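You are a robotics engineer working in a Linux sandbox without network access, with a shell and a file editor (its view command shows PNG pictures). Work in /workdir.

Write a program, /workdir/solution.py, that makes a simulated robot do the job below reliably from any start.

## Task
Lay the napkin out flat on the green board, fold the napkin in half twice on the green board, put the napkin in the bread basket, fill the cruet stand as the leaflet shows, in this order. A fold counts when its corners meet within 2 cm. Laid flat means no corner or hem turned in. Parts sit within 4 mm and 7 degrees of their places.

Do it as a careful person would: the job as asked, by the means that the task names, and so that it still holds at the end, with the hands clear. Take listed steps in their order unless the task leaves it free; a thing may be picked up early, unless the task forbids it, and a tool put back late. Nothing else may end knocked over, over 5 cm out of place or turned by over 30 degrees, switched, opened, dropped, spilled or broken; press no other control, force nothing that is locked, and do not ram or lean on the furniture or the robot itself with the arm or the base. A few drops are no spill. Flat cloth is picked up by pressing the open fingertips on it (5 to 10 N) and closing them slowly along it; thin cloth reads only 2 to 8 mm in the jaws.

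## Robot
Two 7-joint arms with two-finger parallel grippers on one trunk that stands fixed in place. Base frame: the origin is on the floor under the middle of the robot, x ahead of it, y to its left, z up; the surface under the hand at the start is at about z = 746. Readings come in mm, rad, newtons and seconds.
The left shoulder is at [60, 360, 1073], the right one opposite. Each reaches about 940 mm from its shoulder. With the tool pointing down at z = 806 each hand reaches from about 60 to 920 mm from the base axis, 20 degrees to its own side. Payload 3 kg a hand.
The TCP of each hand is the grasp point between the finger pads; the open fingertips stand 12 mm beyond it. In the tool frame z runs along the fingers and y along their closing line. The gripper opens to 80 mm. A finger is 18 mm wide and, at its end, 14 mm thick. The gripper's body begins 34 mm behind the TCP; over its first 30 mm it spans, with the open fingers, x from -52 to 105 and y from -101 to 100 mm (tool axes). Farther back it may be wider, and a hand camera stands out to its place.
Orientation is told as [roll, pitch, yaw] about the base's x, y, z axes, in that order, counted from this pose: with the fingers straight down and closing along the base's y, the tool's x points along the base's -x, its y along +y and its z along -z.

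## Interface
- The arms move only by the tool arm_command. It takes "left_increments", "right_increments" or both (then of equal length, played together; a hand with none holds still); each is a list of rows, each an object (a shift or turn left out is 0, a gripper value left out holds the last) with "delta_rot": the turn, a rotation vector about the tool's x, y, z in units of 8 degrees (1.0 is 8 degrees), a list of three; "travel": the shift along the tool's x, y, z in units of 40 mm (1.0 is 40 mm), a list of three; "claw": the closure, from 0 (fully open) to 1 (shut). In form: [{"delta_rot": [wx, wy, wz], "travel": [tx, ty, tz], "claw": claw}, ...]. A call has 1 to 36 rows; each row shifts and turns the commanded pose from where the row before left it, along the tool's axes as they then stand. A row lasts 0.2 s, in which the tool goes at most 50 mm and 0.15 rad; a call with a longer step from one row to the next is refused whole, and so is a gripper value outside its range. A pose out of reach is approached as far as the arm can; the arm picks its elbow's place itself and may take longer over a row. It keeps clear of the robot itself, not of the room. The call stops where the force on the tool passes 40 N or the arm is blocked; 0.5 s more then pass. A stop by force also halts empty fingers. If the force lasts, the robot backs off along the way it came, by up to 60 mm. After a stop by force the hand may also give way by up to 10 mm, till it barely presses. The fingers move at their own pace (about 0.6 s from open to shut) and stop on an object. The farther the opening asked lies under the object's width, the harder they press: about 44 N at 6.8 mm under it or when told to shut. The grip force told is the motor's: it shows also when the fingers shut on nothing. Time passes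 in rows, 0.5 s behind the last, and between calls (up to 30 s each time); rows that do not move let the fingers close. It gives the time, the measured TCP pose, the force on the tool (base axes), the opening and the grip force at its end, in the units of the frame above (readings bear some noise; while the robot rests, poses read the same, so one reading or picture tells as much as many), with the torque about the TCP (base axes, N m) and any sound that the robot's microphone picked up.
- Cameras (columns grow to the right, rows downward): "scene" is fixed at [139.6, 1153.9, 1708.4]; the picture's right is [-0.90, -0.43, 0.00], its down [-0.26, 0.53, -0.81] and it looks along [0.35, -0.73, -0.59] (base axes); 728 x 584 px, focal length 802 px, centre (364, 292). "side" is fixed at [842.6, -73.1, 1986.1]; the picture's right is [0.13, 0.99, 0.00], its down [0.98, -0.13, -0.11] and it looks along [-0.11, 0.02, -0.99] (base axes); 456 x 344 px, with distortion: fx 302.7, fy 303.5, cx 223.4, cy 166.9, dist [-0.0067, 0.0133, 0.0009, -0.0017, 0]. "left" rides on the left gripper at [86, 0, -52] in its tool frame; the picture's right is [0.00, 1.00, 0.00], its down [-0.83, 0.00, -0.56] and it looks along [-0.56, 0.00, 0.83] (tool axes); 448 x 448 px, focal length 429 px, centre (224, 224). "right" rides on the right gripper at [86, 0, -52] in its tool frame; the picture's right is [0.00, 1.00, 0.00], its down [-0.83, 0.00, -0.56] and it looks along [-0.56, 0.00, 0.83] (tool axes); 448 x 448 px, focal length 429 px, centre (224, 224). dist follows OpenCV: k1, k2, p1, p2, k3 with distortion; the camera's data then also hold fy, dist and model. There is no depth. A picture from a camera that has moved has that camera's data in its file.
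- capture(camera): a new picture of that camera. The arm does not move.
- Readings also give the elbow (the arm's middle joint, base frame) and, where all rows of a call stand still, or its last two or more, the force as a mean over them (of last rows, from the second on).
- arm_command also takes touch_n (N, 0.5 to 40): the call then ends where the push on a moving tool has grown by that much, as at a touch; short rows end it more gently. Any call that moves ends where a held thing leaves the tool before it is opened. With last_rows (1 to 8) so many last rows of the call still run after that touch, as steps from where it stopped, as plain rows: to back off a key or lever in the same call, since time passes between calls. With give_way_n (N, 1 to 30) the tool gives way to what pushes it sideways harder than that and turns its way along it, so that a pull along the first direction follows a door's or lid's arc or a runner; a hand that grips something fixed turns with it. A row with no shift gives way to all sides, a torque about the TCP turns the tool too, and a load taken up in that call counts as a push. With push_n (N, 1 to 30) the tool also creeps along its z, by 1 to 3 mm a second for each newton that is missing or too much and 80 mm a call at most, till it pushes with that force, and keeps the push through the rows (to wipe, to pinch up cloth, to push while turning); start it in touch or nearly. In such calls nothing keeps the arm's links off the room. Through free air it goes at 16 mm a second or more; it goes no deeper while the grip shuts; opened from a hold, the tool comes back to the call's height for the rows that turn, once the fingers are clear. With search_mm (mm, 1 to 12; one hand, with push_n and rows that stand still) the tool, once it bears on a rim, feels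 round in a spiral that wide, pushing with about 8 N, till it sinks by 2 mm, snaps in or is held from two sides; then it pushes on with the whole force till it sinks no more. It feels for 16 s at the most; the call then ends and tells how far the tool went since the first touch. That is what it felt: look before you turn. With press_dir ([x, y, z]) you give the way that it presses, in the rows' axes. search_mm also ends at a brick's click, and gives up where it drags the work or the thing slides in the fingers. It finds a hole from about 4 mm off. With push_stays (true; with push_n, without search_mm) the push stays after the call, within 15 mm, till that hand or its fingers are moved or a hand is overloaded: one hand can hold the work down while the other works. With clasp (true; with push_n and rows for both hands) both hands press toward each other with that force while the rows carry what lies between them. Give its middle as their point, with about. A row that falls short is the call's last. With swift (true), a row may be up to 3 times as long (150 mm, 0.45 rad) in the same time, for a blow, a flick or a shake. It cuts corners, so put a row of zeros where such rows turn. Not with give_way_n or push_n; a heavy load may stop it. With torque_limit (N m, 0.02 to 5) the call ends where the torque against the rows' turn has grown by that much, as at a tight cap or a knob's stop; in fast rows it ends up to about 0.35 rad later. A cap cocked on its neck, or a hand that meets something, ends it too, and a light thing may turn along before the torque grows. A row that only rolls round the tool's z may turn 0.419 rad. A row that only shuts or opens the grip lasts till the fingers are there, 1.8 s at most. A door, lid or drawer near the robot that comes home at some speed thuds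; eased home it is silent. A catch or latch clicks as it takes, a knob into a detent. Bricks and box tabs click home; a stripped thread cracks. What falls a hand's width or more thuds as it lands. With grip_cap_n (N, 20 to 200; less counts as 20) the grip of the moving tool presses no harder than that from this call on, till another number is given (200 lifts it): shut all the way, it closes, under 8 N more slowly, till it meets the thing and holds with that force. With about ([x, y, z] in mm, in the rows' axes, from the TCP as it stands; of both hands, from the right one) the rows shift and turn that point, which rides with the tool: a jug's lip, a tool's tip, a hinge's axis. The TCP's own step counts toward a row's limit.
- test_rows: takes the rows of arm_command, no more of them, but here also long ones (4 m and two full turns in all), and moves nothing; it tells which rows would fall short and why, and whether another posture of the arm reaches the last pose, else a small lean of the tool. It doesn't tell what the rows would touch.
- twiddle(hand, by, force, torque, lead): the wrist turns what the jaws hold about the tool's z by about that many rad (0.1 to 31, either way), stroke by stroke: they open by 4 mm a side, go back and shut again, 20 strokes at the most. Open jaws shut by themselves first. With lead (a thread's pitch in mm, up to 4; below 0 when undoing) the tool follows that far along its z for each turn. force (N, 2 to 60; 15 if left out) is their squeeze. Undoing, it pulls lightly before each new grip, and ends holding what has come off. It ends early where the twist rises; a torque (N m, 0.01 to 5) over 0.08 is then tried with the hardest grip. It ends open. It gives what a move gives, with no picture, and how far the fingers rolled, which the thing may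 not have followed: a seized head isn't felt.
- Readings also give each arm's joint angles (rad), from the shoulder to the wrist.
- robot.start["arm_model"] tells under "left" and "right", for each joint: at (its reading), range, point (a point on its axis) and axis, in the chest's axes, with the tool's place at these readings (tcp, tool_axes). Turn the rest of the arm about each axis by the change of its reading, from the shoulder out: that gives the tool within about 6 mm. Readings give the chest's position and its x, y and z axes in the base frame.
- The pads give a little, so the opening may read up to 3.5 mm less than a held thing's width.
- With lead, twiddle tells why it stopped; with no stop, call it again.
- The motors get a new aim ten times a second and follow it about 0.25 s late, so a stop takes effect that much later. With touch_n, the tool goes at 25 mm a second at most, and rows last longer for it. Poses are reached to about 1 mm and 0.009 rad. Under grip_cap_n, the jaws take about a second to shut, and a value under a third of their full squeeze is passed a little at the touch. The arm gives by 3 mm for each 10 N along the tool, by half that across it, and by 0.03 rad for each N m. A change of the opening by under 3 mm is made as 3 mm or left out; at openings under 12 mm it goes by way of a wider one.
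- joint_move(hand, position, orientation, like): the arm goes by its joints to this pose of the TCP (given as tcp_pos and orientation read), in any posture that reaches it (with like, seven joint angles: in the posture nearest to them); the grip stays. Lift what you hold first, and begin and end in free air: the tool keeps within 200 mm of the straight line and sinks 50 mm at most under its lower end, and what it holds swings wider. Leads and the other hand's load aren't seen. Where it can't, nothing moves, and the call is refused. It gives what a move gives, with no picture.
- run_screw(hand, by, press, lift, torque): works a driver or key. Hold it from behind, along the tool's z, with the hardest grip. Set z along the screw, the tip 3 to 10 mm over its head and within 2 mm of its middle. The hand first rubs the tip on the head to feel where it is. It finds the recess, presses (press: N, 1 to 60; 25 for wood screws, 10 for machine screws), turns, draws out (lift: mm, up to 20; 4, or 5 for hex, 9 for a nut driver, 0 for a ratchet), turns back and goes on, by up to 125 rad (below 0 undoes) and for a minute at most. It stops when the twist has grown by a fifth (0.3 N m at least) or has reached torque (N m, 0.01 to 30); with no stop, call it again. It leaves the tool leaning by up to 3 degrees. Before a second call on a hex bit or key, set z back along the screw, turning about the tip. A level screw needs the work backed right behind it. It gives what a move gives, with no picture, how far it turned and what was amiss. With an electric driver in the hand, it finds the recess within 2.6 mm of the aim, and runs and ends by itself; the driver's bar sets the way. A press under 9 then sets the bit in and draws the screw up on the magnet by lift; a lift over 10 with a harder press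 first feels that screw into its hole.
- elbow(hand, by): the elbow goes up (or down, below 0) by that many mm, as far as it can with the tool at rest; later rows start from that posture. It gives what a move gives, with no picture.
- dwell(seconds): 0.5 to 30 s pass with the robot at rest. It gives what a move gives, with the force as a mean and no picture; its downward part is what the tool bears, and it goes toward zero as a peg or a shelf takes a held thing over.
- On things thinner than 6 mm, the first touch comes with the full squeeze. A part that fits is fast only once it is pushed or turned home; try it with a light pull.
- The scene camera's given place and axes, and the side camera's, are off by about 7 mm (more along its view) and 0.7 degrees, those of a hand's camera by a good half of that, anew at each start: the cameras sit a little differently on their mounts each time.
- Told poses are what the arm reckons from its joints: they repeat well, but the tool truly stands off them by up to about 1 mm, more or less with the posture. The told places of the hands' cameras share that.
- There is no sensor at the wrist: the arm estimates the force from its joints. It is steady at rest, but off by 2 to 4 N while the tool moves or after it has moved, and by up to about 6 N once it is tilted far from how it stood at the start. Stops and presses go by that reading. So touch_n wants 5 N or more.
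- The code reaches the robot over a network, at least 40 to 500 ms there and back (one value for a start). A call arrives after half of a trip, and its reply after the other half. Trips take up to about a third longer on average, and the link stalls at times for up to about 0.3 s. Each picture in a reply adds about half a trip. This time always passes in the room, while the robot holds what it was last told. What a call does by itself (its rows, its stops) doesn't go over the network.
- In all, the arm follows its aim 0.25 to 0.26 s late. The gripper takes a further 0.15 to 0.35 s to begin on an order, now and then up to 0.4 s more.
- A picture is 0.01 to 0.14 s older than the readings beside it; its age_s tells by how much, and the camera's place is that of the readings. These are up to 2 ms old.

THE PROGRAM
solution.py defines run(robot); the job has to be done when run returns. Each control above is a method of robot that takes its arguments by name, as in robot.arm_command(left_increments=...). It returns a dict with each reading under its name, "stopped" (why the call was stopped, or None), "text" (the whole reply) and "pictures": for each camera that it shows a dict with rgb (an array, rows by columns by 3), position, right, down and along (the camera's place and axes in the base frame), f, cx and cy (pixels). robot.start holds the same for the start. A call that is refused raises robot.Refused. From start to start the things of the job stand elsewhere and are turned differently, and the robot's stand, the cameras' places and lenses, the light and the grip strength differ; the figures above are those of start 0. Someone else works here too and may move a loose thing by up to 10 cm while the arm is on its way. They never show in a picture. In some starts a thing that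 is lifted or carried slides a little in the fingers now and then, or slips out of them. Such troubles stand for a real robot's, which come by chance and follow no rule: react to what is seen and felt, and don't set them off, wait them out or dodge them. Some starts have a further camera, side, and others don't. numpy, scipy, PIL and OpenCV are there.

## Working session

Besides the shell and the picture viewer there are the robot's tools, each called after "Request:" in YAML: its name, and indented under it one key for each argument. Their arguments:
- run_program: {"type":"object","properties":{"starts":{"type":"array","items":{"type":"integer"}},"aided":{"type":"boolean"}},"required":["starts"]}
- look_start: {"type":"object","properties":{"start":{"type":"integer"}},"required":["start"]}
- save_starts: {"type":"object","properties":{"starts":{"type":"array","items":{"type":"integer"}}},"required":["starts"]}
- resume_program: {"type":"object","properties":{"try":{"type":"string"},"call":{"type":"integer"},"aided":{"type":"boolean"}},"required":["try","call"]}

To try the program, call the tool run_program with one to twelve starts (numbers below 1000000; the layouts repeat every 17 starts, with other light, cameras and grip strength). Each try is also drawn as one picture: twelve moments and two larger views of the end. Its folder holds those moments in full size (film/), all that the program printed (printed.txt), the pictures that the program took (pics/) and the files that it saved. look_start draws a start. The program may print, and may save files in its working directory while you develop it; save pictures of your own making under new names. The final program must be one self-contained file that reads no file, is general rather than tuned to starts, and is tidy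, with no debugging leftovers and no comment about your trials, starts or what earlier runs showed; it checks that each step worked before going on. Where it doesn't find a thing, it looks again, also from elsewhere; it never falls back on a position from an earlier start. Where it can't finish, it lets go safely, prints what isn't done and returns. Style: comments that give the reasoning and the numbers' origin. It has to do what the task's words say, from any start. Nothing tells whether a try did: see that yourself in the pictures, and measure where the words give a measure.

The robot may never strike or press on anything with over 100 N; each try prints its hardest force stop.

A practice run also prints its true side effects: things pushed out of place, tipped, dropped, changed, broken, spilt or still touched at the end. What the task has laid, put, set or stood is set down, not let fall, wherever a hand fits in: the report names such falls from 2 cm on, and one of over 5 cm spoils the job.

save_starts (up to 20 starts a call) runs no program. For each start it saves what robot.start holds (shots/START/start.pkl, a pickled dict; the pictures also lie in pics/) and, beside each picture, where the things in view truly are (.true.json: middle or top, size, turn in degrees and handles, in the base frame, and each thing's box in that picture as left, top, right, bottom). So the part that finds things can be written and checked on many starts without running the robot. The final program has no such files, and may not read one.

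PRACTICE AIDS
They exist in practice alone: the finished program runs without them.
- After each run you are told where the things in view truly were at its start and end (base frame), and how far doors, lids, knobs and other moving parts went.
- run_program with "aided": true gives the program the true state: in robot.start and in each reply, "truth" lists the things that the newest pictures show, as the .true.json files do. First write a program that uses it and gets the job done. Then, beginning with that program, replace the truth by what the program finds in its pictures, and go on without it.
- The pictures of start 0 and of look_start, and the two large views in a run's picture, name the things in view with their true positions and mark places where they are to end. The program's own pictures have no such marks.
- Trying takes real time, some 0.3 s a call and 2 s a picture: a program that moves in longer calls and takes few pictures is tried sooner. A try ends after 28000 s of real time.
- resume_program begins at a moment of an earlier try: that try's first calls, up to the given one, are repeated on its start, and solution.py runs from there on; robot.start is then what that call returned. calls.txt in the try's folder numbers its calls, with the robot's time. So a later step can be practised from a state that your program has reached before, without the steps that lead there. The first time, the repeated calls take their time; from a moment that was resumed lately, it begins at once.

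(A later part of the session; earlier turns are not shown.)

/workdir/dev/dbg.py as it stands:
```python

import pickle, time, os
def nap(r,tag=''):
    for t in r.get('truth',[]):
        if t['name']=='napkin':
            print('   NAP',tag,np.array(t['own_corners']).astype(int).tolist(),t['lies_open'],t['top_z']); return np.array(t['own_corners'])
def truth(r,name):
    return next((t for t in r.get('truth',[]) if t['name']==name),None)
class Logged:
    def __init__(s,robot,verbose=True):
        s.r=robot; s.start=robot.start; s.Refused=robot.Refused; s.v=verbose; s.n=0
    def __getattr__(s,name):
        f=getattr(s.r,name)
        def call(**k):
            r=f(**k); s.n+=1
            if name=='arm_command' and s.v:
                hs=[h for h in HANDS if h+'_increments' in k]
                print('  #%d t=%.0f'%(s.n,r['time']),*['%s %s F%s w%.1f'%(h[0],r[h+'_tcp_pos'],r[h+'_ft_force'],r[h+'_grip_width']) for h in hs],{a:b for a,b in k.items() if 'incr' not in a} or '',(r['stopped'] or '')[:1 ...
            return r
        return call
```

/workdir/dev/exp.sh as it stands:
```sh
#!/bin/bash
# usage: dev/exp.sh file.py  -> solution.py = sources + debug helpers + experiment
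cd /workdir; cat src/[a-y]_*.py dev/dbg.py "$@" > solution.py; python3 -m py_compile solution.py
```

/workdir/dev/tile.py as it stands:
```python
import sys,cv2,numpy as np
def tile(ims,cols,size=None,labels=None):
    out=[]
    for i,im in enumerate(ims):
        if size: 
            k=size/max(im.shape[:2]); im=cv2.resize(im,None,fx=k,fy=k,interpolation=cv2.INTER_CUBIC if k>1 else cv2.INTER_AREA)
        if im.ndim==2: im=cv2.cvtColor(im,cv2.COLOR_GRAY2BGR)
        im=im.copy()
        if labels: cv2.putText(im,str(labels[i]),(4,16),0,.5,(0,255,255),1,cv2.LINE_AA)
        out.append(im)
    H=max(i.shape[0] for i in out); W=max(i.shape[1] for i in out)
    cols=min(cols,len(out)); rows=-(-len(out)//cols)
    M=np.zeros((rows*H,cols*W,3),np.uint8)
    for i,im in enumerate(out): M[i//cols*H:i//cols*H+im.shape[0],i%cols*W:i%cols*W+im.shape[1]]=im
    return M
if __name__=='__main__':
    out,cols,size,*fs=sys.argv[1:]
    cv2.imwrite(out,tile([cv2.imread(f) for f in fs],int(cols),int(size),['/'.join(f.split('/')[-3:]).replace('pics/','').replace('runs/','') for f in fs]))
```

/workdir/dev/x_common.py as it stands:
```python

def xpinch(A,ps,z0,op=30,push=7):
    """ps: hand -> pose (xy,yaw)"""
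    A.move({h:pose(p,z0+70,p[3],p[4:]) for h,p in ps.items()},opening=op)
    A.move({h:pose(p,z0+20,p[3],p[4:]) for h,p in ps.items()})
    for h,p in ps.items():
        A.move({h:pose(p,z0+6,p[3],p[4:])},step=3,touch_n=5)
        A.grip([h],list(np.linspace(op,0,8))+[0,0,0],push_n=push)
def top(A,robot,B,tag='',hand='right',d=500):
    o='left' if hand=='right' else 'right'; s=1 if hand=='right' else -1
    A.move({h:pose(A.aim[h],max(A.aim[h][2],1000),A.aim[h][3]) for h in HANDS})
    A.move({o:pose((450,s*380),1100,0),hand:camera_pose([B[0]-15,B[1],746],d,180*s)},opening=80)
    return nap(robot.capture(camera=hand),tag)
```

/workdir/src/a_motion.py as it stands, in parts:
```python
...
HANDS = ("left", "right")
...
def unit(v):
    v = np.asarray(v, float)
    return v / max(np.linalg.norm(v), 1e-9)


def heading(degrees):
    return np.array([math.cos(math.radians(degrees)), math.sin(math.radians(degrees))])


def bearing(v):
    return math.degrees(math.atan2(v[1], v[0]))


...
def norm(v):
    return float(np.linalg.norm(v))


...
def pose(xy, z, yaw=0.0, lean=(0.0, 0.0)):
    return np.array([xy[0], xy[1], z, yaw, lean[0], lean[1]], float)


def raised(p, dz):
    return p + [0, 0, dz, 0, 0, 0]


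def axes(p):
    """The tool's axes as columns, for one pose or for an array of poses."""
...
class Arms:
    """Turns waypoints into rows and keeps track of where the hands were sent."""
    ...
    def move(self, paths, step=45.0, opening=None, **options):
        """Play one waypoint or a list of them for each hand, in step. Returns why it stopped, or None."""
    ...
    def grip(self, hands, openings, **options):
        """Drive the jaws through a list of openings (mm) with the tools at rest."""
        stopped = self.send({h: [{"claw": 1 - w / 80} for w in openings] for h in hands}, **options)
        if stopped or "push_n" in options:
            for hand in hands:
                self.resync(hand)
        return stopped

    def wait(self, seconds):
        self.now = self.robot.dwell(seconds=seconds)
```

View /workdir/view/a.png

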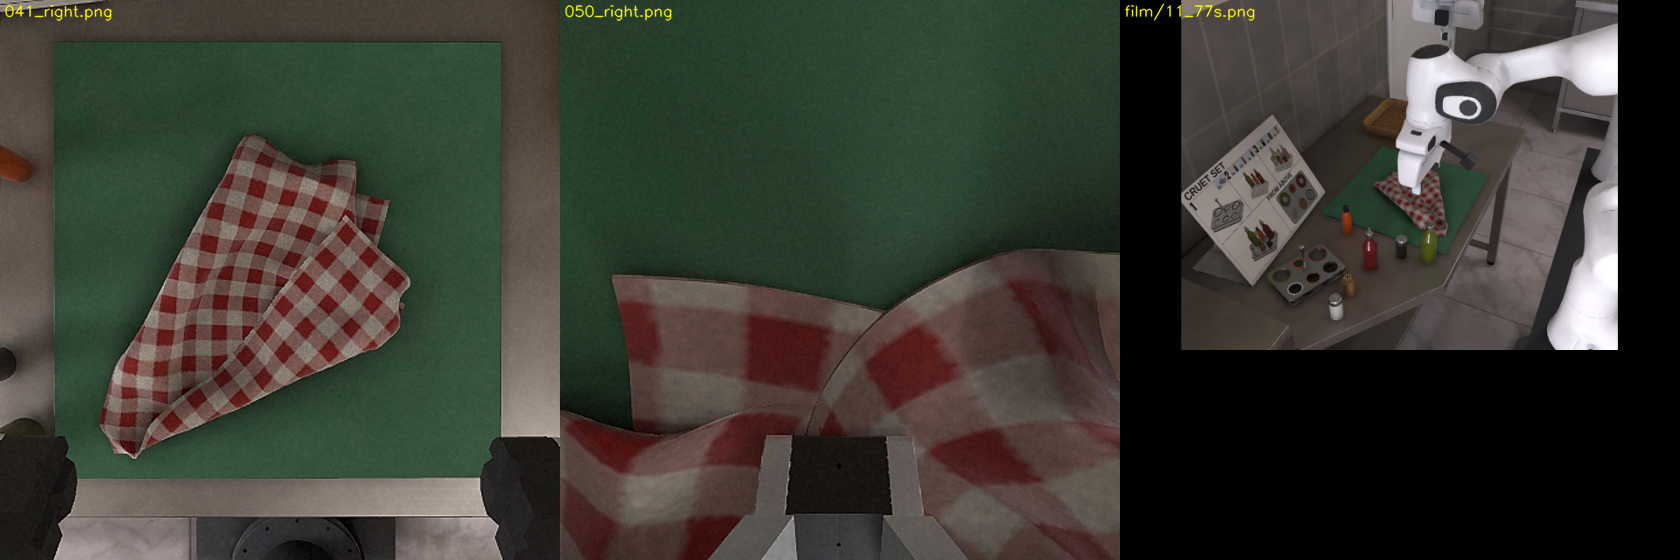

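```bash
cd /workdir; cat > src/c_body.py <<'E'


# ----------------------------------------------------------------------------- reach and clearance

SHOULDER = {"left": np.array([60.0, 360.0, 1073.0]), "right": np.array([60.0, -360.0, 1073.0])}
ARM_SPAN = 719.0        # shoulder to wrist centre with the arm straight, from the arm model
WRIST_BACK = 207.0      # the wrist centre lies this far behind the TCP ...
WRIST_ASIDE = 88.0      # ... and this far off the tool's axis, toward the shoulder
# Joint 7 turns from -209 to 119 degrees (mirrored on the right); 15 degrees are kept in hand.
YAW_RANGE = {"left": (-194.0, 104.0), "right": (-104.0, 194.0)}


def wrist_centres(hand, poses):
    z = axes(poses)[..., 2]
    on_axis = poses[..., :3] - WRIST_BACK * z
    home = SHOULDER[hand] - on_axis
    home -= z * (home * z).sum(-1, keepdims=True)
    return on_axis + WRIST_ASIDE * home / np.linalg.norm(home, axis=-1, keepdims=True)


def reach_left(hand, poses):
    """How many mm of reach are to spare at each pose; negative where the wrist cannot turn that far."""
    poses = np.asarray(poses, float)
    arm = wrist_centres(hand, poses) - SHOULDER[hand]
    turn = poses[..., 3] - np.degrees(np.arctan2(arm[..., 1], arm[..., 0]))
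    low, high = YAW_RANGE[hand]
    spare = ARM_SPAN - np.linalg.norm(arm, axis=-1)
    return np.where((turn < low) | (turn > high), -100.0, spare)


def box_points(x, y, z, pitch):
    """Points on the faces of a box given by its three ranges."""
    ticks = [np.linspace(a, b, max(2, math.ceil(abs(b - a) / pitch) + 1)) for a, b in (x, y, z)]
    grid = np.stack(np.meshgrid(*ticks, indexing="ij"), -1)
    inner = np.zeros(grid.shape[:3], bool)
    inner[1:-1, 1:-1, 1:-1] = True
    return grid[~inner]


def finger_points(opening):
    """The pads are 18 x 14 mm; toward the body the fingers bend outward by 12 mm."""
    half = opening / 2
    finger = np.vstack([box_points((-9, 9), (half, half + 14), (-6, 12), 6),
                        box_points((-10, 10), (half + 10, half + 20), (-15, -15), 6),
                        box_points((-11, 11), (half + 12, half + 26), (-34, -24), 8)])
    return np.vstack([finger, finger * [1, -1, 1]])


def body_points():
    """The gripper behind the fingers, as measured in pictures of one hand taken by the other."""
    around = np.array([heading(a) for a in range(0, 360, 20)])
    parts = [box_points((-20, 20), (-102, 102), (-62, -34), 10),
             box_points((-27, 27), (-102, 102), (-122, -76), 16),
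             box_points((-52, -25), (-16, 16), (-90, -54), 10),
             box_points((76, 110), (-16, 16), (-93, -58), 11)]
    parts += [box_points((x, x), (-8, 8), (-122 + 0.45 * x, -106 + 0.45 * x), 16) for x in range(30, 80, 10)]
    parts += [np.column_stack([around * radius, np.full(len(around), z)])
              for radius, z in ((46, -120), (90, -125), (90, -155), (46, -190), (60, -230), (60, -300))]
    return np.vstack(parts)


BODY = body_points()


def hand_points(poses, points):
    poses = np.asarray(poses, float)
    return poses[..., None, :3] + points @ np.swapaxes(axes(poses), -1, -2)


def arm_points(hand, p):
    """A coarse outline of hand, wrist and forearm, as centres and radii of balls."""
    tool = np.array([[0, y, z] for y in (-75, -25, 25, 75) for z in (-55, -95)] +
                    [[0, 0, -5], [93, 0, -75], [-35, 0, -72], [0, 0, -150], [0, 0, -210], [0, 0, -260]], float)
    radii = [33] * 8 + [30, 25, 25, 85, 55, 55] + [85, 70, 70]
    wrist = wrist_centres(hand, p)
    elbow = (wrist + SHOULDER[hand]) / 2 + [0, 0, 180]
    forearm = [wrist + (elbow - wrist) * k for k in (0, 0.3, 0.6)]
    return np.vstack([hand_points(p, tool), forearm]), np.array(radii, float)


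def gap_between_arms(left, right):
    (a, ra), (b, rb) = arm_points("left", left), arm_points("right", right)
    return float((np.linalg.norm(a[:, None] - b[None], axis=-1) - ra[:, None] - rb[None]).min())
E
cat > dev/x2.py <<'E'
def run(robot):
    robot=Logged(robot); A=Arms(robot)
    B=np.array([645,40.])
    # left: lead tip, right: the far shoulder
    l=pose((476,180),0,-120); r=pose((745,72),0,75,heading(75)*25)
    for h,p in (('left',l),('right',r)): print(h,reach_left(h,raised(p,760)),reach_left(h,raised(p,900)))
    print(gap_between_arms(raised(l,760),raised(r,760)))
    A.move({'right':pose(r,1000,r[3],r[4:])})
    A.move({'right':pose(r,820,r[3],r[4:]),'left':pose(l,1000,l[3])})
    xpinch(A,{'left':l,'right':r},746,op=44)
    robot.capture(camera='right');robot.capture(camera='left')
    A.move({h:raised(A.aim[h],100) for h in HANDS},step=25)
    A.move({'left':pose((560,150),1150,-50),'right':pose((560,-130),1150,145)},step=25)
    nap(robot.capture(camera='scene'))
    A.move({'left':pose((560,240),1150,-50),'right':pose((560,-220),1150,145)},step=2,touch_n=6)
    nap(robot.capture(camera='scene'))
    robot.capture(camera='right');robot.capture(camera='left')
    L,R=A.aim['left'].copy(),A.aim['right'].copy(); L[1]-=5;R[1]+=5
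    def both(x,z): return {'left':pose((x,L[1]),z,L[3]),'right':pose((x,R[1]),z,R[3])}
    A.move(both(360,1150),step=25); A.move(both(360,900),step=25)
    nap(robot.capture(camera='scene'))
    A.move(both(520,800),step=25); A.move(both(760,780),step=25); 
    nap(robot.capture(camera='scene'))
    A.grip(HANDS,[10,20,30,40,40])
    A.move({h:raised(A.aim[h],100) for h in HANDS},step=25)
    top(A,robot,B)
E
dev/exp.sh dev/x_common.py dev/x2.py
```

```text
(no output)
```

Request:
resume_program:
  try: "004_start0"
  call: 27
  aided: true

```text
start 0: the program ran to its end; ended at 105 s after 28 calls; force stops 0; side effects: none; picture: runs/006_start0/film.png
truly, at the start (base frame, mm): napkin middle [586.0, -309.0, 758.0], its own corners [[638.0, -295.0, 740.0], [674.0, -344.0, 762.0], [602.0, -392.0, 778.0], [512.0, -215.0, 741.0]], 29% lying open; green board top [645.0, 40.0, 746.0], turned 90.0 degrees; bread basket top [860.0, -352.0, 745.0], turned -89.0 degrees; cruet stand middle [739.0, 482.0, 796.0], turned -112.0 degrees; oil cruet middle [476.0, 279.0, 810.0], turned -132.0 degrees; chilli oil bottle middle [731.0, 284.0, 789.0], turned -150.0 degrees; vinegar cruet middle [606.0, 373.0, 810.0], turned -104.0 degrees; salt shaker middle [603.0, 552.0, 773.0], turned 129.0 degrees; toothpick holder middle [612.0, 479.0, 771.0], turned -154.0 degrees; pepper shaker middle [548.0, 302.0, 773.0], turned 99.0 degrees; cruet stand leaflet middle [965.0, 375.0, 873.0], turned -84.0 degrees
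truly, at the end (base frame, mm): napkin middle [688.0, -15.0, 751.0], its own corners [[840.0, -107.0, 747.0], [610.0, -210.0, 741.0], [532.0, -7.0, 749.0], [778.0, 129.0, 767.0]], 67% lying open; green board top [645.0, 40.0, 746.0], turned 90.0 degrees; bread basket top [860.0, -352.0, 745.0], turned -89.0 degrees; cruet stand middle [739.0, 482.0, 796.0], turned -112.0 degrees; oil cruet middle [476.0, 279.0, 810.0], turned -132.0 degrees; chilli oil bottle middle [731.0, 284.0, 789.0], turned -150.0 degrees; vinegar cruet middle [606.0, 373.0, 810.0], turned -104.0 degrees; salt shaker middle [603.0, 552.0, 773.0], turned 129.0 degrees; toothpick holder middle [612.0, 479.0, 771.0], turned -154.0 degrees; pepper shaker middle [548.0, 302.0, 773.0], turned 99.0 degrees
=58 l [475.8, 181.0, 815.7] F[1.1, 0.8, 0.8] w44.0 r [744.9, 70.7, 815.5] F[2.0, 1.0, 1.2] w44.0  
  #4 t=59 l [475.7, 180.6, 766.3] F[0.0, -0.1, 1.9] w44.0 r [744.3, 71.0, 765.7] F[1.2, 1.3, -0.4] w44.0  
  #5 t=60 l [476.4, 180.6, 759.7] F[-1.3, 2.0, 3.1] w44.0 {'touch_n': 5} stopped in row 5 (left hand): the force on the tool changed by as much as was asked; the commanded pose now li
  #6 t=65 l [476.6, 180.7, 759.4] F[0.1, 1.1, 7.5] w2.0 {'push_n': 7} 
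  #7 t=67 r [744.5, 71.3, 762.6] F[1.8, 0.4, 1.8] w44.0 {'touch_n': 5} stopped in row 4 (right hand): the force on the tool changed by as much as was asked; the commanded pose now l
  #8 t=75 r [744.9, 74.0, 762.2] F[-1.6, 0.2, 7.6] w4.8 {'push_n': 7} 
  #11 t=78 l [477.3, 180.2, 859.0] F[3.6, 0.4, 1.0] w2.0 r [744.6, 72.9, 856.4] F[-0.6, 1.0, -0.4] w2.2  
  #12 t=82 l [558.2, 148.9, 1150.3] F[1.0, -4.1, -1.1] w2.0 r [557.8, -127.3, 1152.5] F[0.7, 5.6, -0.2] w2.4  
   NAP  [[605, -107, 1098], [578, -184, 956], [546, -23, 922], [553, 154, 1138]] 0.17 1159.0
  #14 t=84 l [557.4, 151.2, 1151.5] F[-0.3, -5.8, -1.0] w2.2 r [557.2, -129.4, 1153.6] F[1.0, 6.4, 0.0] w2.4 {'touch_n': 6} stopped in row 5 (left hand): the force on the tool changed by as much as was asked; the commanded pose now li
   NAP  [[603, -107, 1101], [592, -185, 957], [536, -22, 928], [553, 156, 1138]] 0.17 1160.0
  #18 t=87 l [361.3, 147.5, 1148.5] F[1.4, -2.4, 0.6] w2.2 r [361.5, -124.7, 1147.6] F[1.9, 2.9, -0.8] w2.2  
  #19 t=90 l [359.6, 147.3, 900.6] F[2.0, -3.7, 1.0] w2.2 r [360.3, -124.1, 901.0] F[0.2, 2.6, 0.6] w2.2  
   NAP  [[406, -108, 843], [385, -183, 706], [336, -22, 672], [355, 152, 888]] 0.18 909.0
  #21 t=93 l [520.2, 146.4, 800.5] F[-0.7, -2.9, 0.3] w2.2 r [520.7, -125.1, 801.0] F[2.4, 2.4, -0.2] w2.2  
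  #22 t=96 l [759.2, 146.0, 781.6] F[-0.9, -2.1, 0.8] w2.0 r [760.0, -124.9, 782.3] F[0.6, 3.7, 0.1] w2.2  
   NAP  [[817, -116, 747], [606, -211, 741], [533, -7, 749], [755, 151, 768]] 0.6 790.0
  #24 t=99 l [759.5, 148.1, 780.4] F[0.3, 2.1, 1.0] w40.0 r [760.6, -126.0, 780.3] F[0.8, 0.0, -1.3] w40.3  
  #25 t=100 l [759.9, 147.9, 879.3] F[0.2, 1.8, -0.6] w40.0 r [760.8, -125.7, 879.9] F[1.2, -1.7, -0.9] w40.3  
  #26 t=102 l [760.0, 148.5, 1000.2] F[-0.1, 0.0, -0.2] w40.0 r [760.2, -125.3, 1000.9] F[0.8, -1.5, -2.0] w40.3  
  #27 t=105 l [451.7, 381.3, 1100.4] F[1.3, -0.1, -0.5] w80.1 r [587.8, 39.8, 1153.8] F[1.5, 0.2, 0.1] w80.1  
   NAP  [[840, -107, 747], [610, -210, 741], [532, -7, 749], [778, 129, 767]] 0.67 786.0
```

```bash
cd /workdir; cat > dev/last.sh <<'E'
#!/bin/bash
# dev/last.sh run cols size [from [to]] : tile the run's pictures
cd /workdir; d=$(ls -d runs/$1*); f=${4:-1}; t=${5:-999}
python3 dev/tile.py view/a.png $2 $3 $(ls $d/pics/*.png | grep -v /000_ | sed -n "${f},${t}p")
E
chmod +x dev/last.sh; dev/last.sh 006 4 480 2
```

```text
(no output)
```

View /workdir/view/a.png

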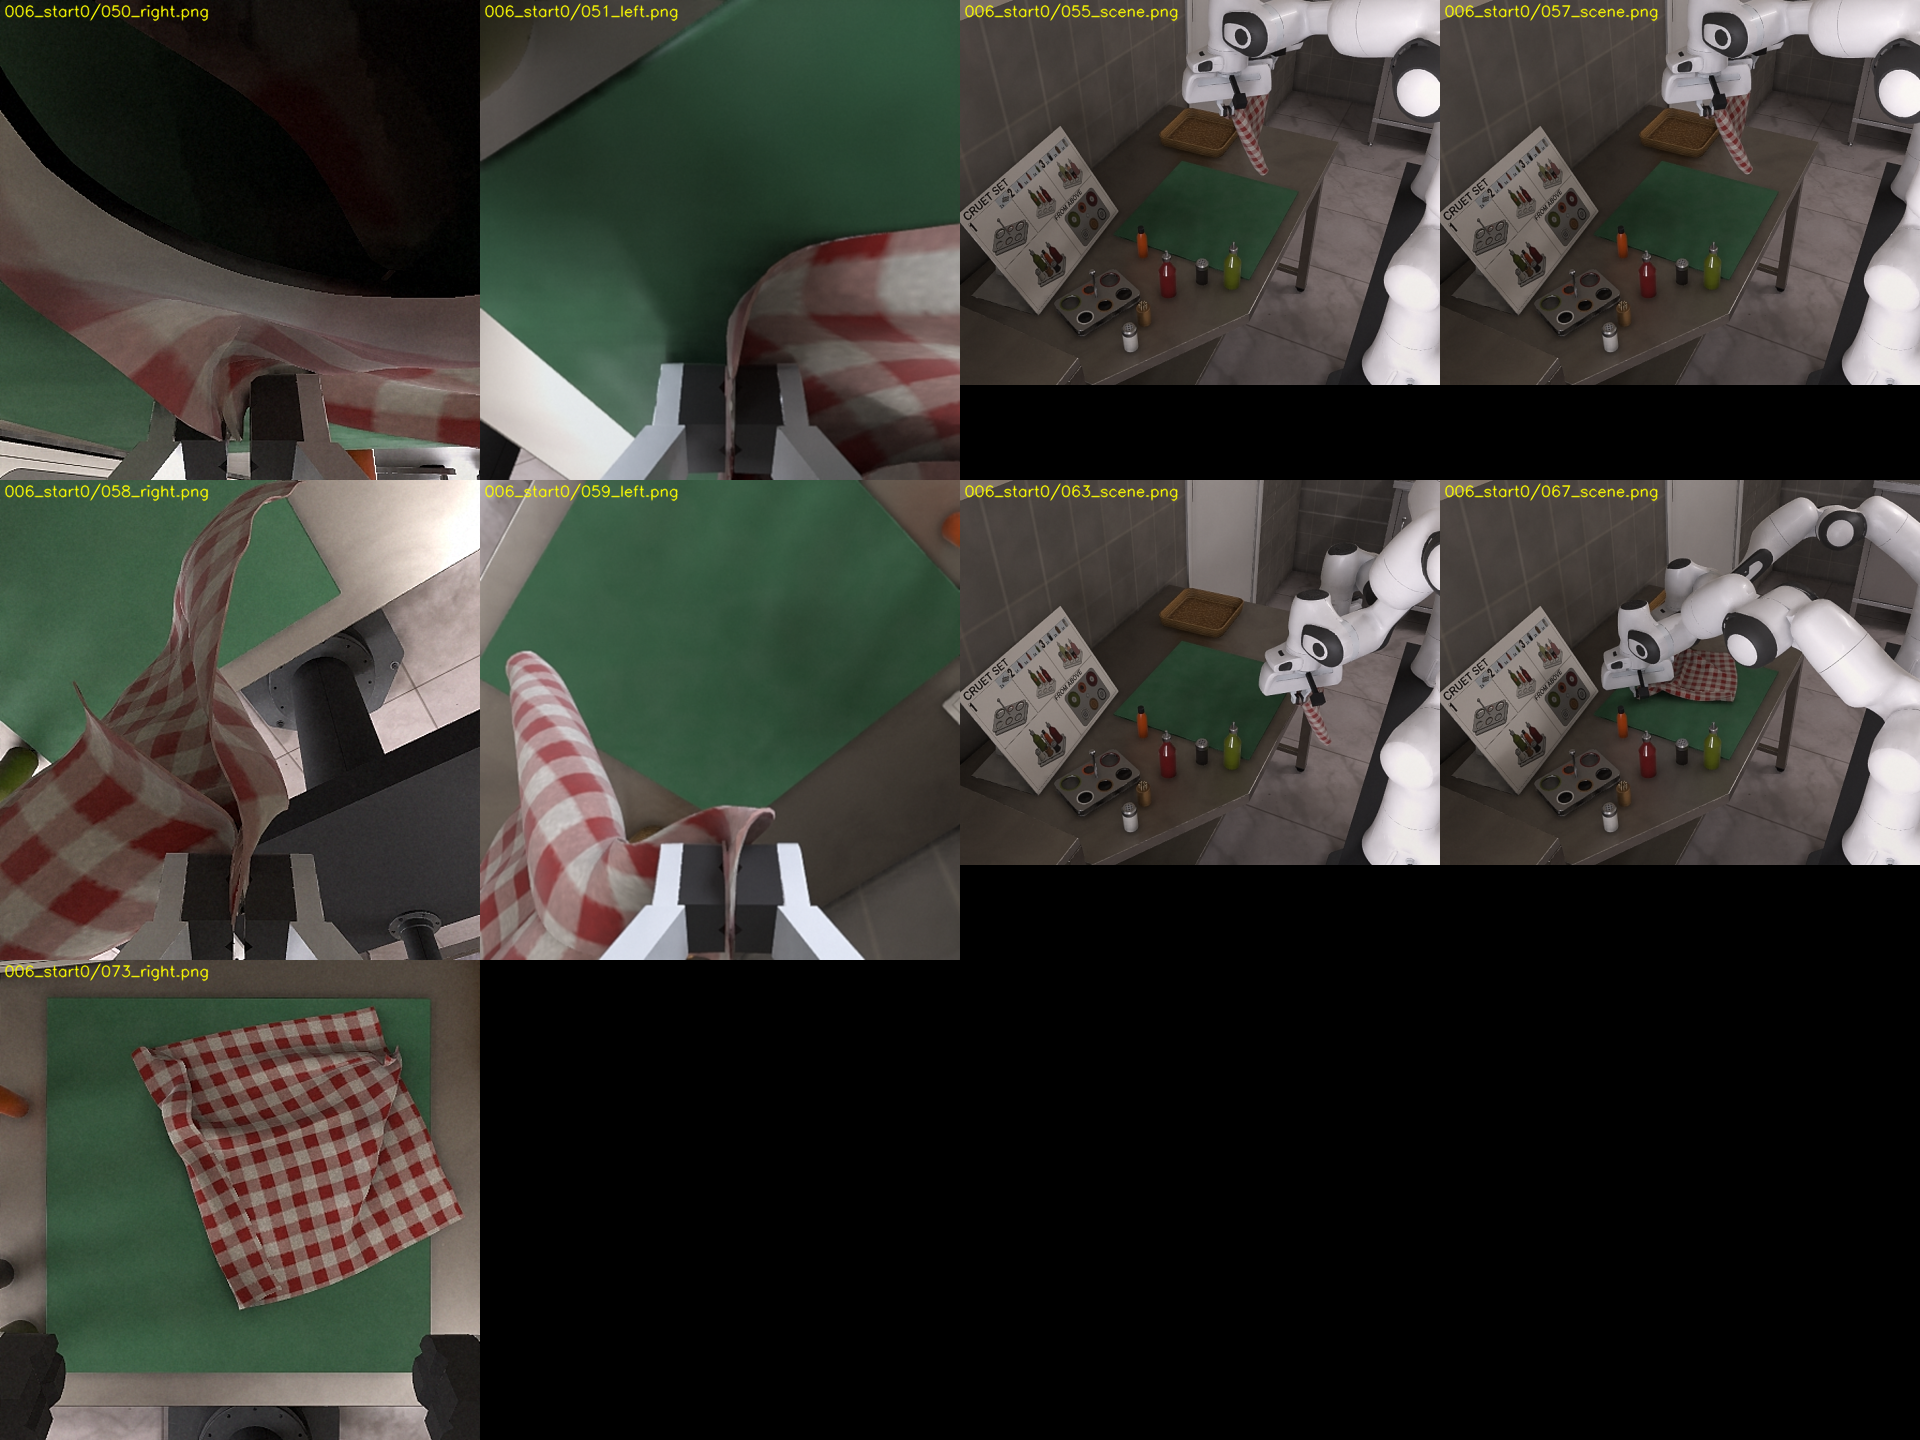

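```bash
cd /workdir; tail -2 runs/006_start0/calls.txt; cat > dev/x3.py <<'E'
def run(robot):
    robot=Logged(robot); A=Arms(robot)
    B=np.array([645,40.])
    l=pose(np.array([532,-7])+heading(-23)*18,0,-113); r=pose(np.array([610,-210])+heading(70)*18,0,160)
    for h,p in (('left',l),('right',r)): print(h,reach_left(h,raised(p,760)),reach_left(h,raised(p,900)))
    print(gap_between_arms(raised(l,760),raised(r,760)))
    A.move({'right':pose(r,1000,r[3],r[4:])})
    A.move({'right':pose(r,820,r[3],r[4:]),'left':pose(l,1000,l[3])})
    xpinch(A,{'left':l,'right':r},746,op=30)
    robot.capture(camera='right');robot.capture(camera='left')
    A.move({h:raised(A.aim[h],100) for h in HANDS},step=25)
    A.move({'left':pose((560,110),1150,-120),'right':pose((560,-90),1150,130)},step=25)
    nap(robot.capture(camera='scene'))
    A.move({'left':pose((560,200),1150,-120),'right':pose((560,-180),1150,130)},step=2,touch_n=5)
    nap(robot.capture(camera='scene'))
    robot.capture(camera='right');robot.capture(camera='left')
    L,R=A.aim['left'].copy(),A.aim['right'].copy(); L[1]-=3;R[1]+=3
    def both(x,z): return {'left':pose((x,L[1]),z,L[3]),'right':pose((x,R[1]),z,R[3])}
    A.move(both(360,1150),step=25); A.move(both(360,900),step=25)
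    A.move(both(520,800),step=25); A.move(both(770,780),step=25); 
    nap(robot.capture(camera='scene'))
    A.grip(HANDS,[10,20,30,40,40])
    A.move({h:raised(A.aim[h],100) for h in HANDS},step=25)
    top(A,robot,B)
E
dev/exp.sh dev/x_common.py dev/x3.py
```

```text
54 104.9 s arm_command
55 105.1 s capture
```

Request:
resume_program:
  try: "006_start0"
  call: 55
  aided: true

```text
start 0: the program ran to its end; ended at 165 s after 28 calls; force stops 0; side effects: none; picture: runs/007_start0/film.png
truly, at the start (base frame, mm): napkin middle [586.0, -309.0, 758.0], its own corners [[638.0, -295.0, 740.0], [674.0, -344.0, 762.0], [602.0, -392.0, 778.0], [512.0, -215.0, 741.0]], 29% lying open; green board top [645.0, 40.0, 746.0], turned 90.0 degrees; bread basket top [860.0, -352.0, 745.0], turned -89.0 degrees; cruet stand middle [739.0, 482.0, 796.0], turned -112.0 degrees; oil cruet middle [476.0, 279.0, 810.0], turned -132.0 degrees; chilli oil bottle middle [731.0, 284.0, 789.0], turned -150.0 degrees; vinegar cruet middle [606.0, 373.0, 810.0], turned -104.0 degrees; salt shaker middle [603.0, 552.0, 773.0], turned 129.0 degrees; toothpick holder middle [612.0, 479.0, 771.0], turned -154.0 degrees; pepper shaker middle [548.0, 302.0, 773.0], turned 99.0 degrees; cruet stand leaflet middle [965.0, 375.0, 873.0], turned -84.0 degrees
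truly, at the end (base frame, mm): napkin middle [693.0, -22.0, 750.0], its own corners [[863.0, -98.0, 747.0], [610.0, -225.0, 743.0], [537.0, -19.0, 749.0], [778.0, 130.0, 767.0]], 73% lying open; green board top [645.0, 40.0, 746.0], turned 90.0 degrees; bread basket top [860.0, -352.0, 745.0], turned -89.0 degrees; cruet stand middle [739.0, 482.0, 796.0], turned -112.0 degrees; oil cruet middle [476.0, 279.0, 810.0], turned -132.0 degrees; chilli oil bottle middle [768.0, 296.0, 753.0], turned -72.0 degrees; vinegar cruet middle [606.0, 373.0, 810.0], turned -104.0 degrees; salt shaker middle [603.0, 552.0, 773.0], turned 129.0 degrees; toothpick holder middle [612.0, 479.0, 771.0], turned -154.0 degrees; pepper shaker middle [548.0, 302.0, 773.0], turned 99.0 degrees
.1 r [617.4, -191.5, 820.6] F[-0.2, -0.4, -1.0] w80.1  
  #3 t=114 l [549.8, -14.5, 816.1] F[0.0, 0.2, 0.7] w30.1 r [615.9, -193.5, 816.1] F[0.3, -1.0, 0.7] w29.9  
  #4 t=115 l [550.4, -14.7, 766.2] F[0.3, 0.5, 0.4] w30.1 r [615.8, -193.2, 765.4] F[1.9, -1.3, -1.8] w29.9  
  #5 t=116 l [549.5, -14.4, 760.4] F[-0.1, 1.9, 1.6] w30.1 {'touch_n': 5} stopped in row 4 (left hand): the force on the tool changed by as much as was asked; the commanded pose now li
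  #6 t=121 l [549.7, -14.7, 760.0] F[1.7, 0.4, 5.9] w0.0 {'push_n': 7} 
  #7 t=123 r [616.0, -193.3, 759.7] F[-0.3, 0.3, 1.3] w29.9 {'touch_n': 5} stopped in row 4 (right hand): the force on the tool changed by as much as was asked; the commanded pose now l
  #8 t=127 r [616.6, -193.1, 753.5] F[-0.9, -1.4, 6.2] w0.0 {'push_n': 7} 
  #11 t=130 l [549.9, -15.6, 859.9] F[0.1, 2.0, 0.5] w0.0 r [615.5, -193.2, 851.6] F[1.5, 0.1, -0.4] w0.0  
  #12 t=133 l [559.9, 111.0, 1149.4] F[1.6, 0.0, 0.8] w0.0 r [559.5, -90.0, 1149.7] F[-0.1, -1.2, -0.6] w0.0  
   NAP  [[863, -98, 747], [610, -225, 743], [537, -19, 749], [778, 130, 767]] 0.73 785.0
  #14 t=141 l [558.4, 181.3, 1149.5] F[0.9, 0.2, -1.0] w0.0 r [558.7, -161.7, 1149.6] F[1.5, 0.1, 0.3] w0.0 {'touch_n': 5} 
  #15 t=144 l [559.1, 198.9, 1149.0] F[-0.2, -3.3, 0.8] w0.0 r [557.9, -179.6, 1150.3] F[1.2, -0.3, -0.1] w0.0 {'touch_n': 5} 
   NAP  [[863, -98, 747], [610, -225, 743], [537, -19, 749], [778, 130, 767]] 0.73 785.0
  #19 t=148 l [359.3, 196.5, 1149.9] F[-0.2, 0.7, -0.3] w0.0 r [359.8, -175.8, 1149.4] F[0.3, -0.6, 0.0] w0.0  
  #20 t=150 l [360.6, 195.9, 899.8] F[0.7, 0.8, 1.7] w0.0 r [360.9, -176.4, 899.4] F[0.4, -0.5, 1.2] w0.0  
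  #21 t=153 l [519.7, 196.1, 800.2] F[1.7, 0.1, 1.3] w0.0 r [520.9, -177.4, 799.6] F[0.1, -0.4, 0.2] w0.0  
  #22 t=156 l [769.2, 195.2, 780.6] F[0.7, 0.5, -0.5] w0.0 r [771.0, -178.0, 779.9] F[1.2, 0.6, 0.1] w0.0  
   NAP  [[863, -98, 747], [610, -225, 743], [537, -19, 749], [778, 130, 767]] 0.73 785.0
  #24 t=158 l [769.2, 195.1, 780.6] F[0.0, 0.4, -0.3] w40.0 r [770.6, -178.0, 780.2] F[0.9, 0.1, 0.1] w40.0  
  #25 t=160 l [769.4, 195.5, 880.3] F[1.3, 0.7, 1.1] w40.0 r [770.7, -177.8, 879.6] F[1.5, -0.1, -2.2] w40.0  
  #26 t=161 l [769.6, 195.3, 1000.7] F[0.5, 1.3, 1.4] w40.0 r [771.0, -178.2, 1000.9] F[1.8, -0.2, -1.1] w40.0  
  #27 t=165 l [449.4, 381.0, 1099.9] F[0.8, -1.2, 0.1] w80.1 r [589.3, 40.2, 1155.5] F[1.9, -0.7, 0.3] w80.1  
   NAP  [[863, -98, 747], [610, -225, 743], [537, -19, 749], [778, 130, 767]] 0.73 785.0
```

```bash
cd /workdir; dev/last.sh 007 4 480 2
```

```text
(no output)
```

View /workdir/view/a.png

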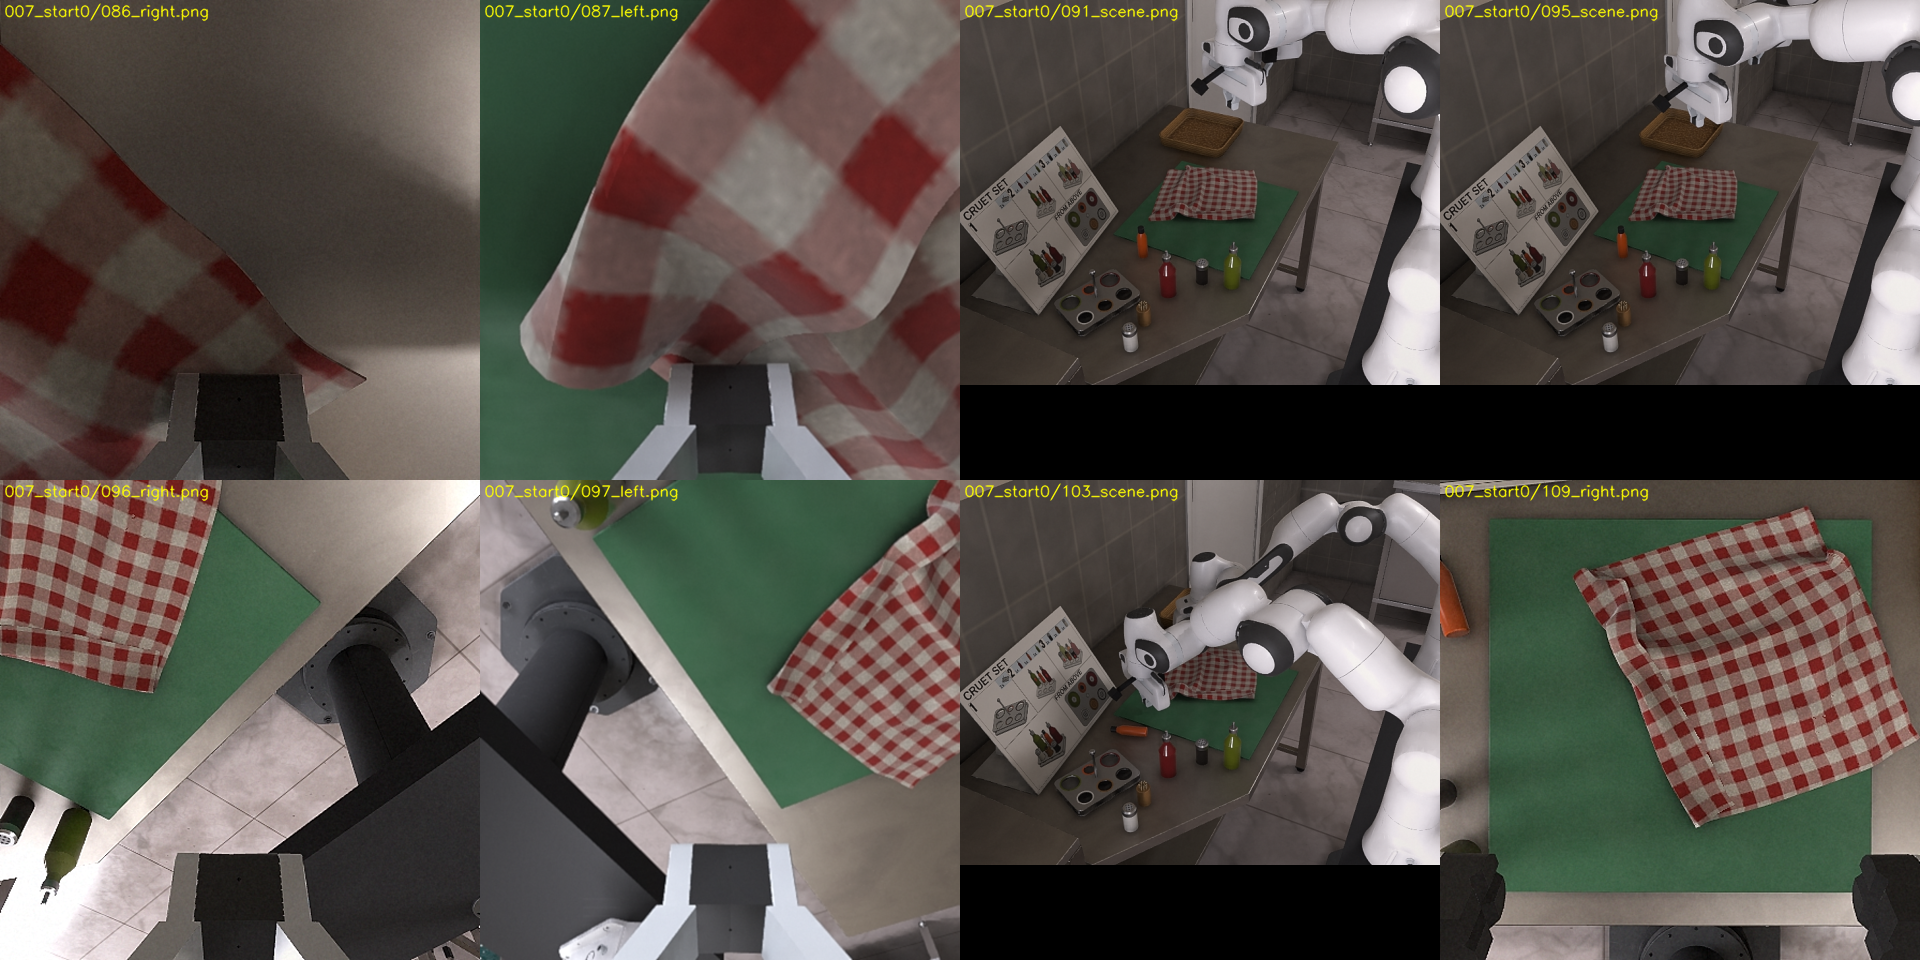

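```bash
cd /workdir; cat > dev/x4.py <<'E'
def run(robot):
    robot=Logged(robot); A=Arms(robot)
    B=np.array([645,40.])
    A.move({'right':pose((540,-100),1270,90),'left':pose((540,250),1100,-90,(0,-50))},step=25)
    for k in range(3):
        A.wait(2); K=nap(robot.capture(camera='left'))
    c=max(K[[0,2]],key=lambda k:k[1]); d=unit(K[3,:2]-c[:2]); print('dir',bearing(d))
    d=unit(d+[0,-1.]); y=bearing(d)
    A.move({'left':pose(c[:2]-d*90,c[2]+30,y,d*70)},step=25,opening=60)
    K=nap(robot.capture(camera='left'))
    c=max(K[[0,2]],key=lambda k:k[1])
    A.move({'left':pose(c[:2]+d*10,c[2]+6,y,d*70)},step=15)
    K=nap(robot.capture(camera='left'))
    A.grip(['left'],[40,20,0,0])
    K=nap(robot.capture(camera='left'))
    A.move({'left':pose((540,130),1100,-90,(0,-40)),'right':pose((540,-130),1180,90)},step=20)
    A.move({'left':pose((540,135),1150,-90,(0,-10)),'right':pose((540,-135),1150,90)},step=20)
    A.move({'left':pose((540,165),1150,-90,(0,-10)),'right':pose((540,-165),1150,90)},step=2,touch_n=5)
    nap(robot.capture(camera='scene'))
    robot.capture(camera='right');robot.capture(camera='left')
    L,R=A.aim['left'].copy(),A.aim['right'].copy(); L[1]+=10-3;R[1]+=10+3
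    def both(x,z): return {'left':pose((x,L[1]),z,L[3],L[4:]),'right':pose((x,R[1]),z,R[3])}
    A.move(both(360,1150),step=25); A.move(both(360,900),step=25)
    A.move(both(520,800),step=25); A.move(both(770,780),step=25); 
    nap(robot.capture(camera='scene'))
    A.grip(HANDS,[10,20,30,40,40])
    A.move({h:raised(A.aim[h],100) for h in HANDS},step=25)
    top(A,robot,B)
E
dev/exp.sh dev/x_common.py dev/x4.py
```

```text
(no output)
```

Request:
resume_program:
  try: "003_start0"
  call: 16
  aided: true

```text
start 0: the program ran to its end; ended at 75 s after 29 calls; force stops 1, the hardest at 46 N; side effects: none; picture: runs/008_start0/film.png
truly, at the start (base frame, mm): napkin middle [586.0, -309.0, 758.0], its own corners [[638.0, -295.0, 740.0], [674.0, -344.0, 762.0], [602.0, -392.0, 778.0], [512.0, -215.0, 741.0]], 29% lying open; green board top [645.0, 40.0, 746.0], turned 90.0 degrees; bread basket top [860.0, -352.0, 745.0], turned -89.0 degrees; cruet stand middle [739.0, 482.0, 796.0], turned -112.0 degrees; oil cruet middle [476.0, 279.0, 810.0], turned -132.0 degrees; chilli oil bottle middle [731.0, 284.0, 789.0], turned -150.0 degrees; vinegar cruet middle [606.0, 373.0, 810.0], turned -104.0 degrees; salt shaker middle [603.0, 552.0, 773.0], turned 129.0 degrees; toothpick holder middle [612.0, 479.0, 771.0], turned -154.0 degrees; pepper shaker middle [548.0, 302.0, 773.0], turned 99.0 degrees; cruet stand leaflet middle [965.0, 375.0, 873.0], turned -84.0 degrees
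truly, at the end (base frame, mm): napkin middle [565.0, -157.0, 746.0], its own corners [[503.0, -71.0, 754.0], [398.0, -192.0, 681.0], [496.0, -171.0, 741.0], [779.0, -148.0, 766.0]], 66% lying open; green board top [645.0, 40.0, 746.0], turned 90.0 degrees; bread basket top [860.0, -352.0, 745.0], turned -89.0 degrees; cruet stand middle [739.0, 482.0, 796.0], turned -112.0 degrees; oil cruet middle [563.0, 286.0, 761.0], turned -86.0 degrees; chilli oil bottle middle [769.0, 283.0, 753.0], turned -93.0 degrees; vinegar cruet middle [606.0, 373.0, 810.0], turned -104.0 degrees; salt shaker middle [603.0, 552.0, 773.0], turned 129.0 degrees; toothpick holder middle [612.0, 479.0, 771.0], turned -154.0 degrees; pepper shaker middle [547.0, 328.0, 773.0], turned 107.0 degrees
  #1 t=26 l [539.7, 249.6, 1100.6] F[-0.4, -0.1, -0.4] w80.1 r [540.6, -100.3, 1269.5] F[1.3, -1.8, 0.4] w2.0  
   NAP  [[497, -75, 980], [536, -106, 822], [590, -110, 979], [535, -100, 1248]] 0.14 1268.0
   NAP  [[496, -68, 980], [527, -107, 822], [585, -94, 980], [535, -100, 1248]] 0.14 1268.0
   NAP  [[496, -71, 980], [533, -106, 822], [587, -98, 980], [535, -100, 1248]] 0.14 1268.0
dir -36.634113875967415
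  #8 t=38 l [455.7, 9.4, 1009.9] F[-0.4, -0.1, 0.4] w60.1  
   NAP  [[495, -72, 980], [534, -106, 822], [588, -102, 980], [535, -99, 1248]] 0.14 1268.0
  #10 t=40 l [499.2, -80.6, 985.7] F[0.1, 0.0, 1.3] w60.1  
   NAP  [[517, -100, 978], [544, -107, 822], [588, -105, 980], [535, -99, 1248]] 0.13 1268.0
  #12 t=43 l [499.4, -80.4, 986.0] F[-0.1, -0.2, 1.0] w0.0  
   NAP  [[510, -105, 980], [535, -106, 822], [587, -101, 980], [535, -99, 1248]] 0.13 1268.0
  #14 t=47 l [539.7, 130.1, 1100.3] F[0.8, -1.6, -0.5] w0.0 r [540.5, -130.8, 1180.2] F[0.3, -0.4, -0.1] w2.0  
  #15 t=49 l [540.7, 134.9, 1150.2] F[0.7, -0.1, -0.1] w0.0 r [540.6, -135.6, 1149.9] F[2.1, 1.2, -0.4] w2.0  
  #16 t=52 l [540.0, 165.2, 1149.2] F[-0.2, 0.3, 1.4] w0.0 r [541.0, -165.5, 1150.5] F[0.2, 0.4, 1.4] w2.0 {'touch_n': 5} 
   NAP  [[498, -136, 857], [540, -153, 749], [597, -169, 861], [535, -164, 1128]] 0.14 1148.0
  #20 t=56 l [359.9, 172.7, 1149.1] F[1.4, 0.0, -0.4] w0.0 r [360.9, -151.9, 1149.2] F[0.9, -0.5, -1.0] w2.0  
  #21 t=59 l [360.2, 172.0, 900.0] F[1.1, -0.4, 1.7] w0.0 r [360.6, -153.0, 900.2] F[1.0, -0.4, 0.5] w2.0  
  #22 t=61 l [513.2, 174.0, 823.2] F[4.3, 1.8, 0.0] w8.1 r [502.4, -153.9, 810.6] F[1.5, -0.7, -1.9] w2.0  stopped in row 8 (left hand): the force on the tool passed its limit at 46 N (the readings are from after the 
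  #23 t=64 l [766.0, 168.6, 783.6] F[-0.4, 0.8, 1.0] w0.0 r [767.6, -149.3, 784.5] F[1.3, 0.3, 0.8] w2.0  
   NAP  [[501, -68, 756], [395, -192, 682], [496, -171, 741], [762, -148, 763]] 0.64 782.0
  #25 t=67 l [765.9, 168.7, 783.3] F[0.4, 1.6, 0.6] w40.0 r [767.5, -149.4, 784.3] F[0.6, 0.7, -0.1] w39.8  
  #26 t=69 l [766.8, 169.2, 882.9] F[0.1, 0.4, -1.4] w40.0 r [767.0, -149.2, 883.3] F[0.8, 0.0, 0.9] w39.8  
  #27 t=70 l [765.7, 169.6, 998.5] F[1.7, 0.8, -0.2] w40.0 r [766.8, -149.5, 999.3] F[1.9, 0.5, -0.1] w39.8  
  #28 t=74 l [449.9, 379.4, 1101.7] F[0.8, 1.2, 0.5] w80.1 r [586.7, 39.2, 1152.7] F[2.0, -1.0, 0.2] w79.9  
   NAP  [[503, -71, 754], [398, -192, 681], [496, -171, 741], [779, -148, 766]] 0.66 773.0
```

```bash
cd /workdir; dev/last.sh 008 4 440 2
```

```text
(no output)
```

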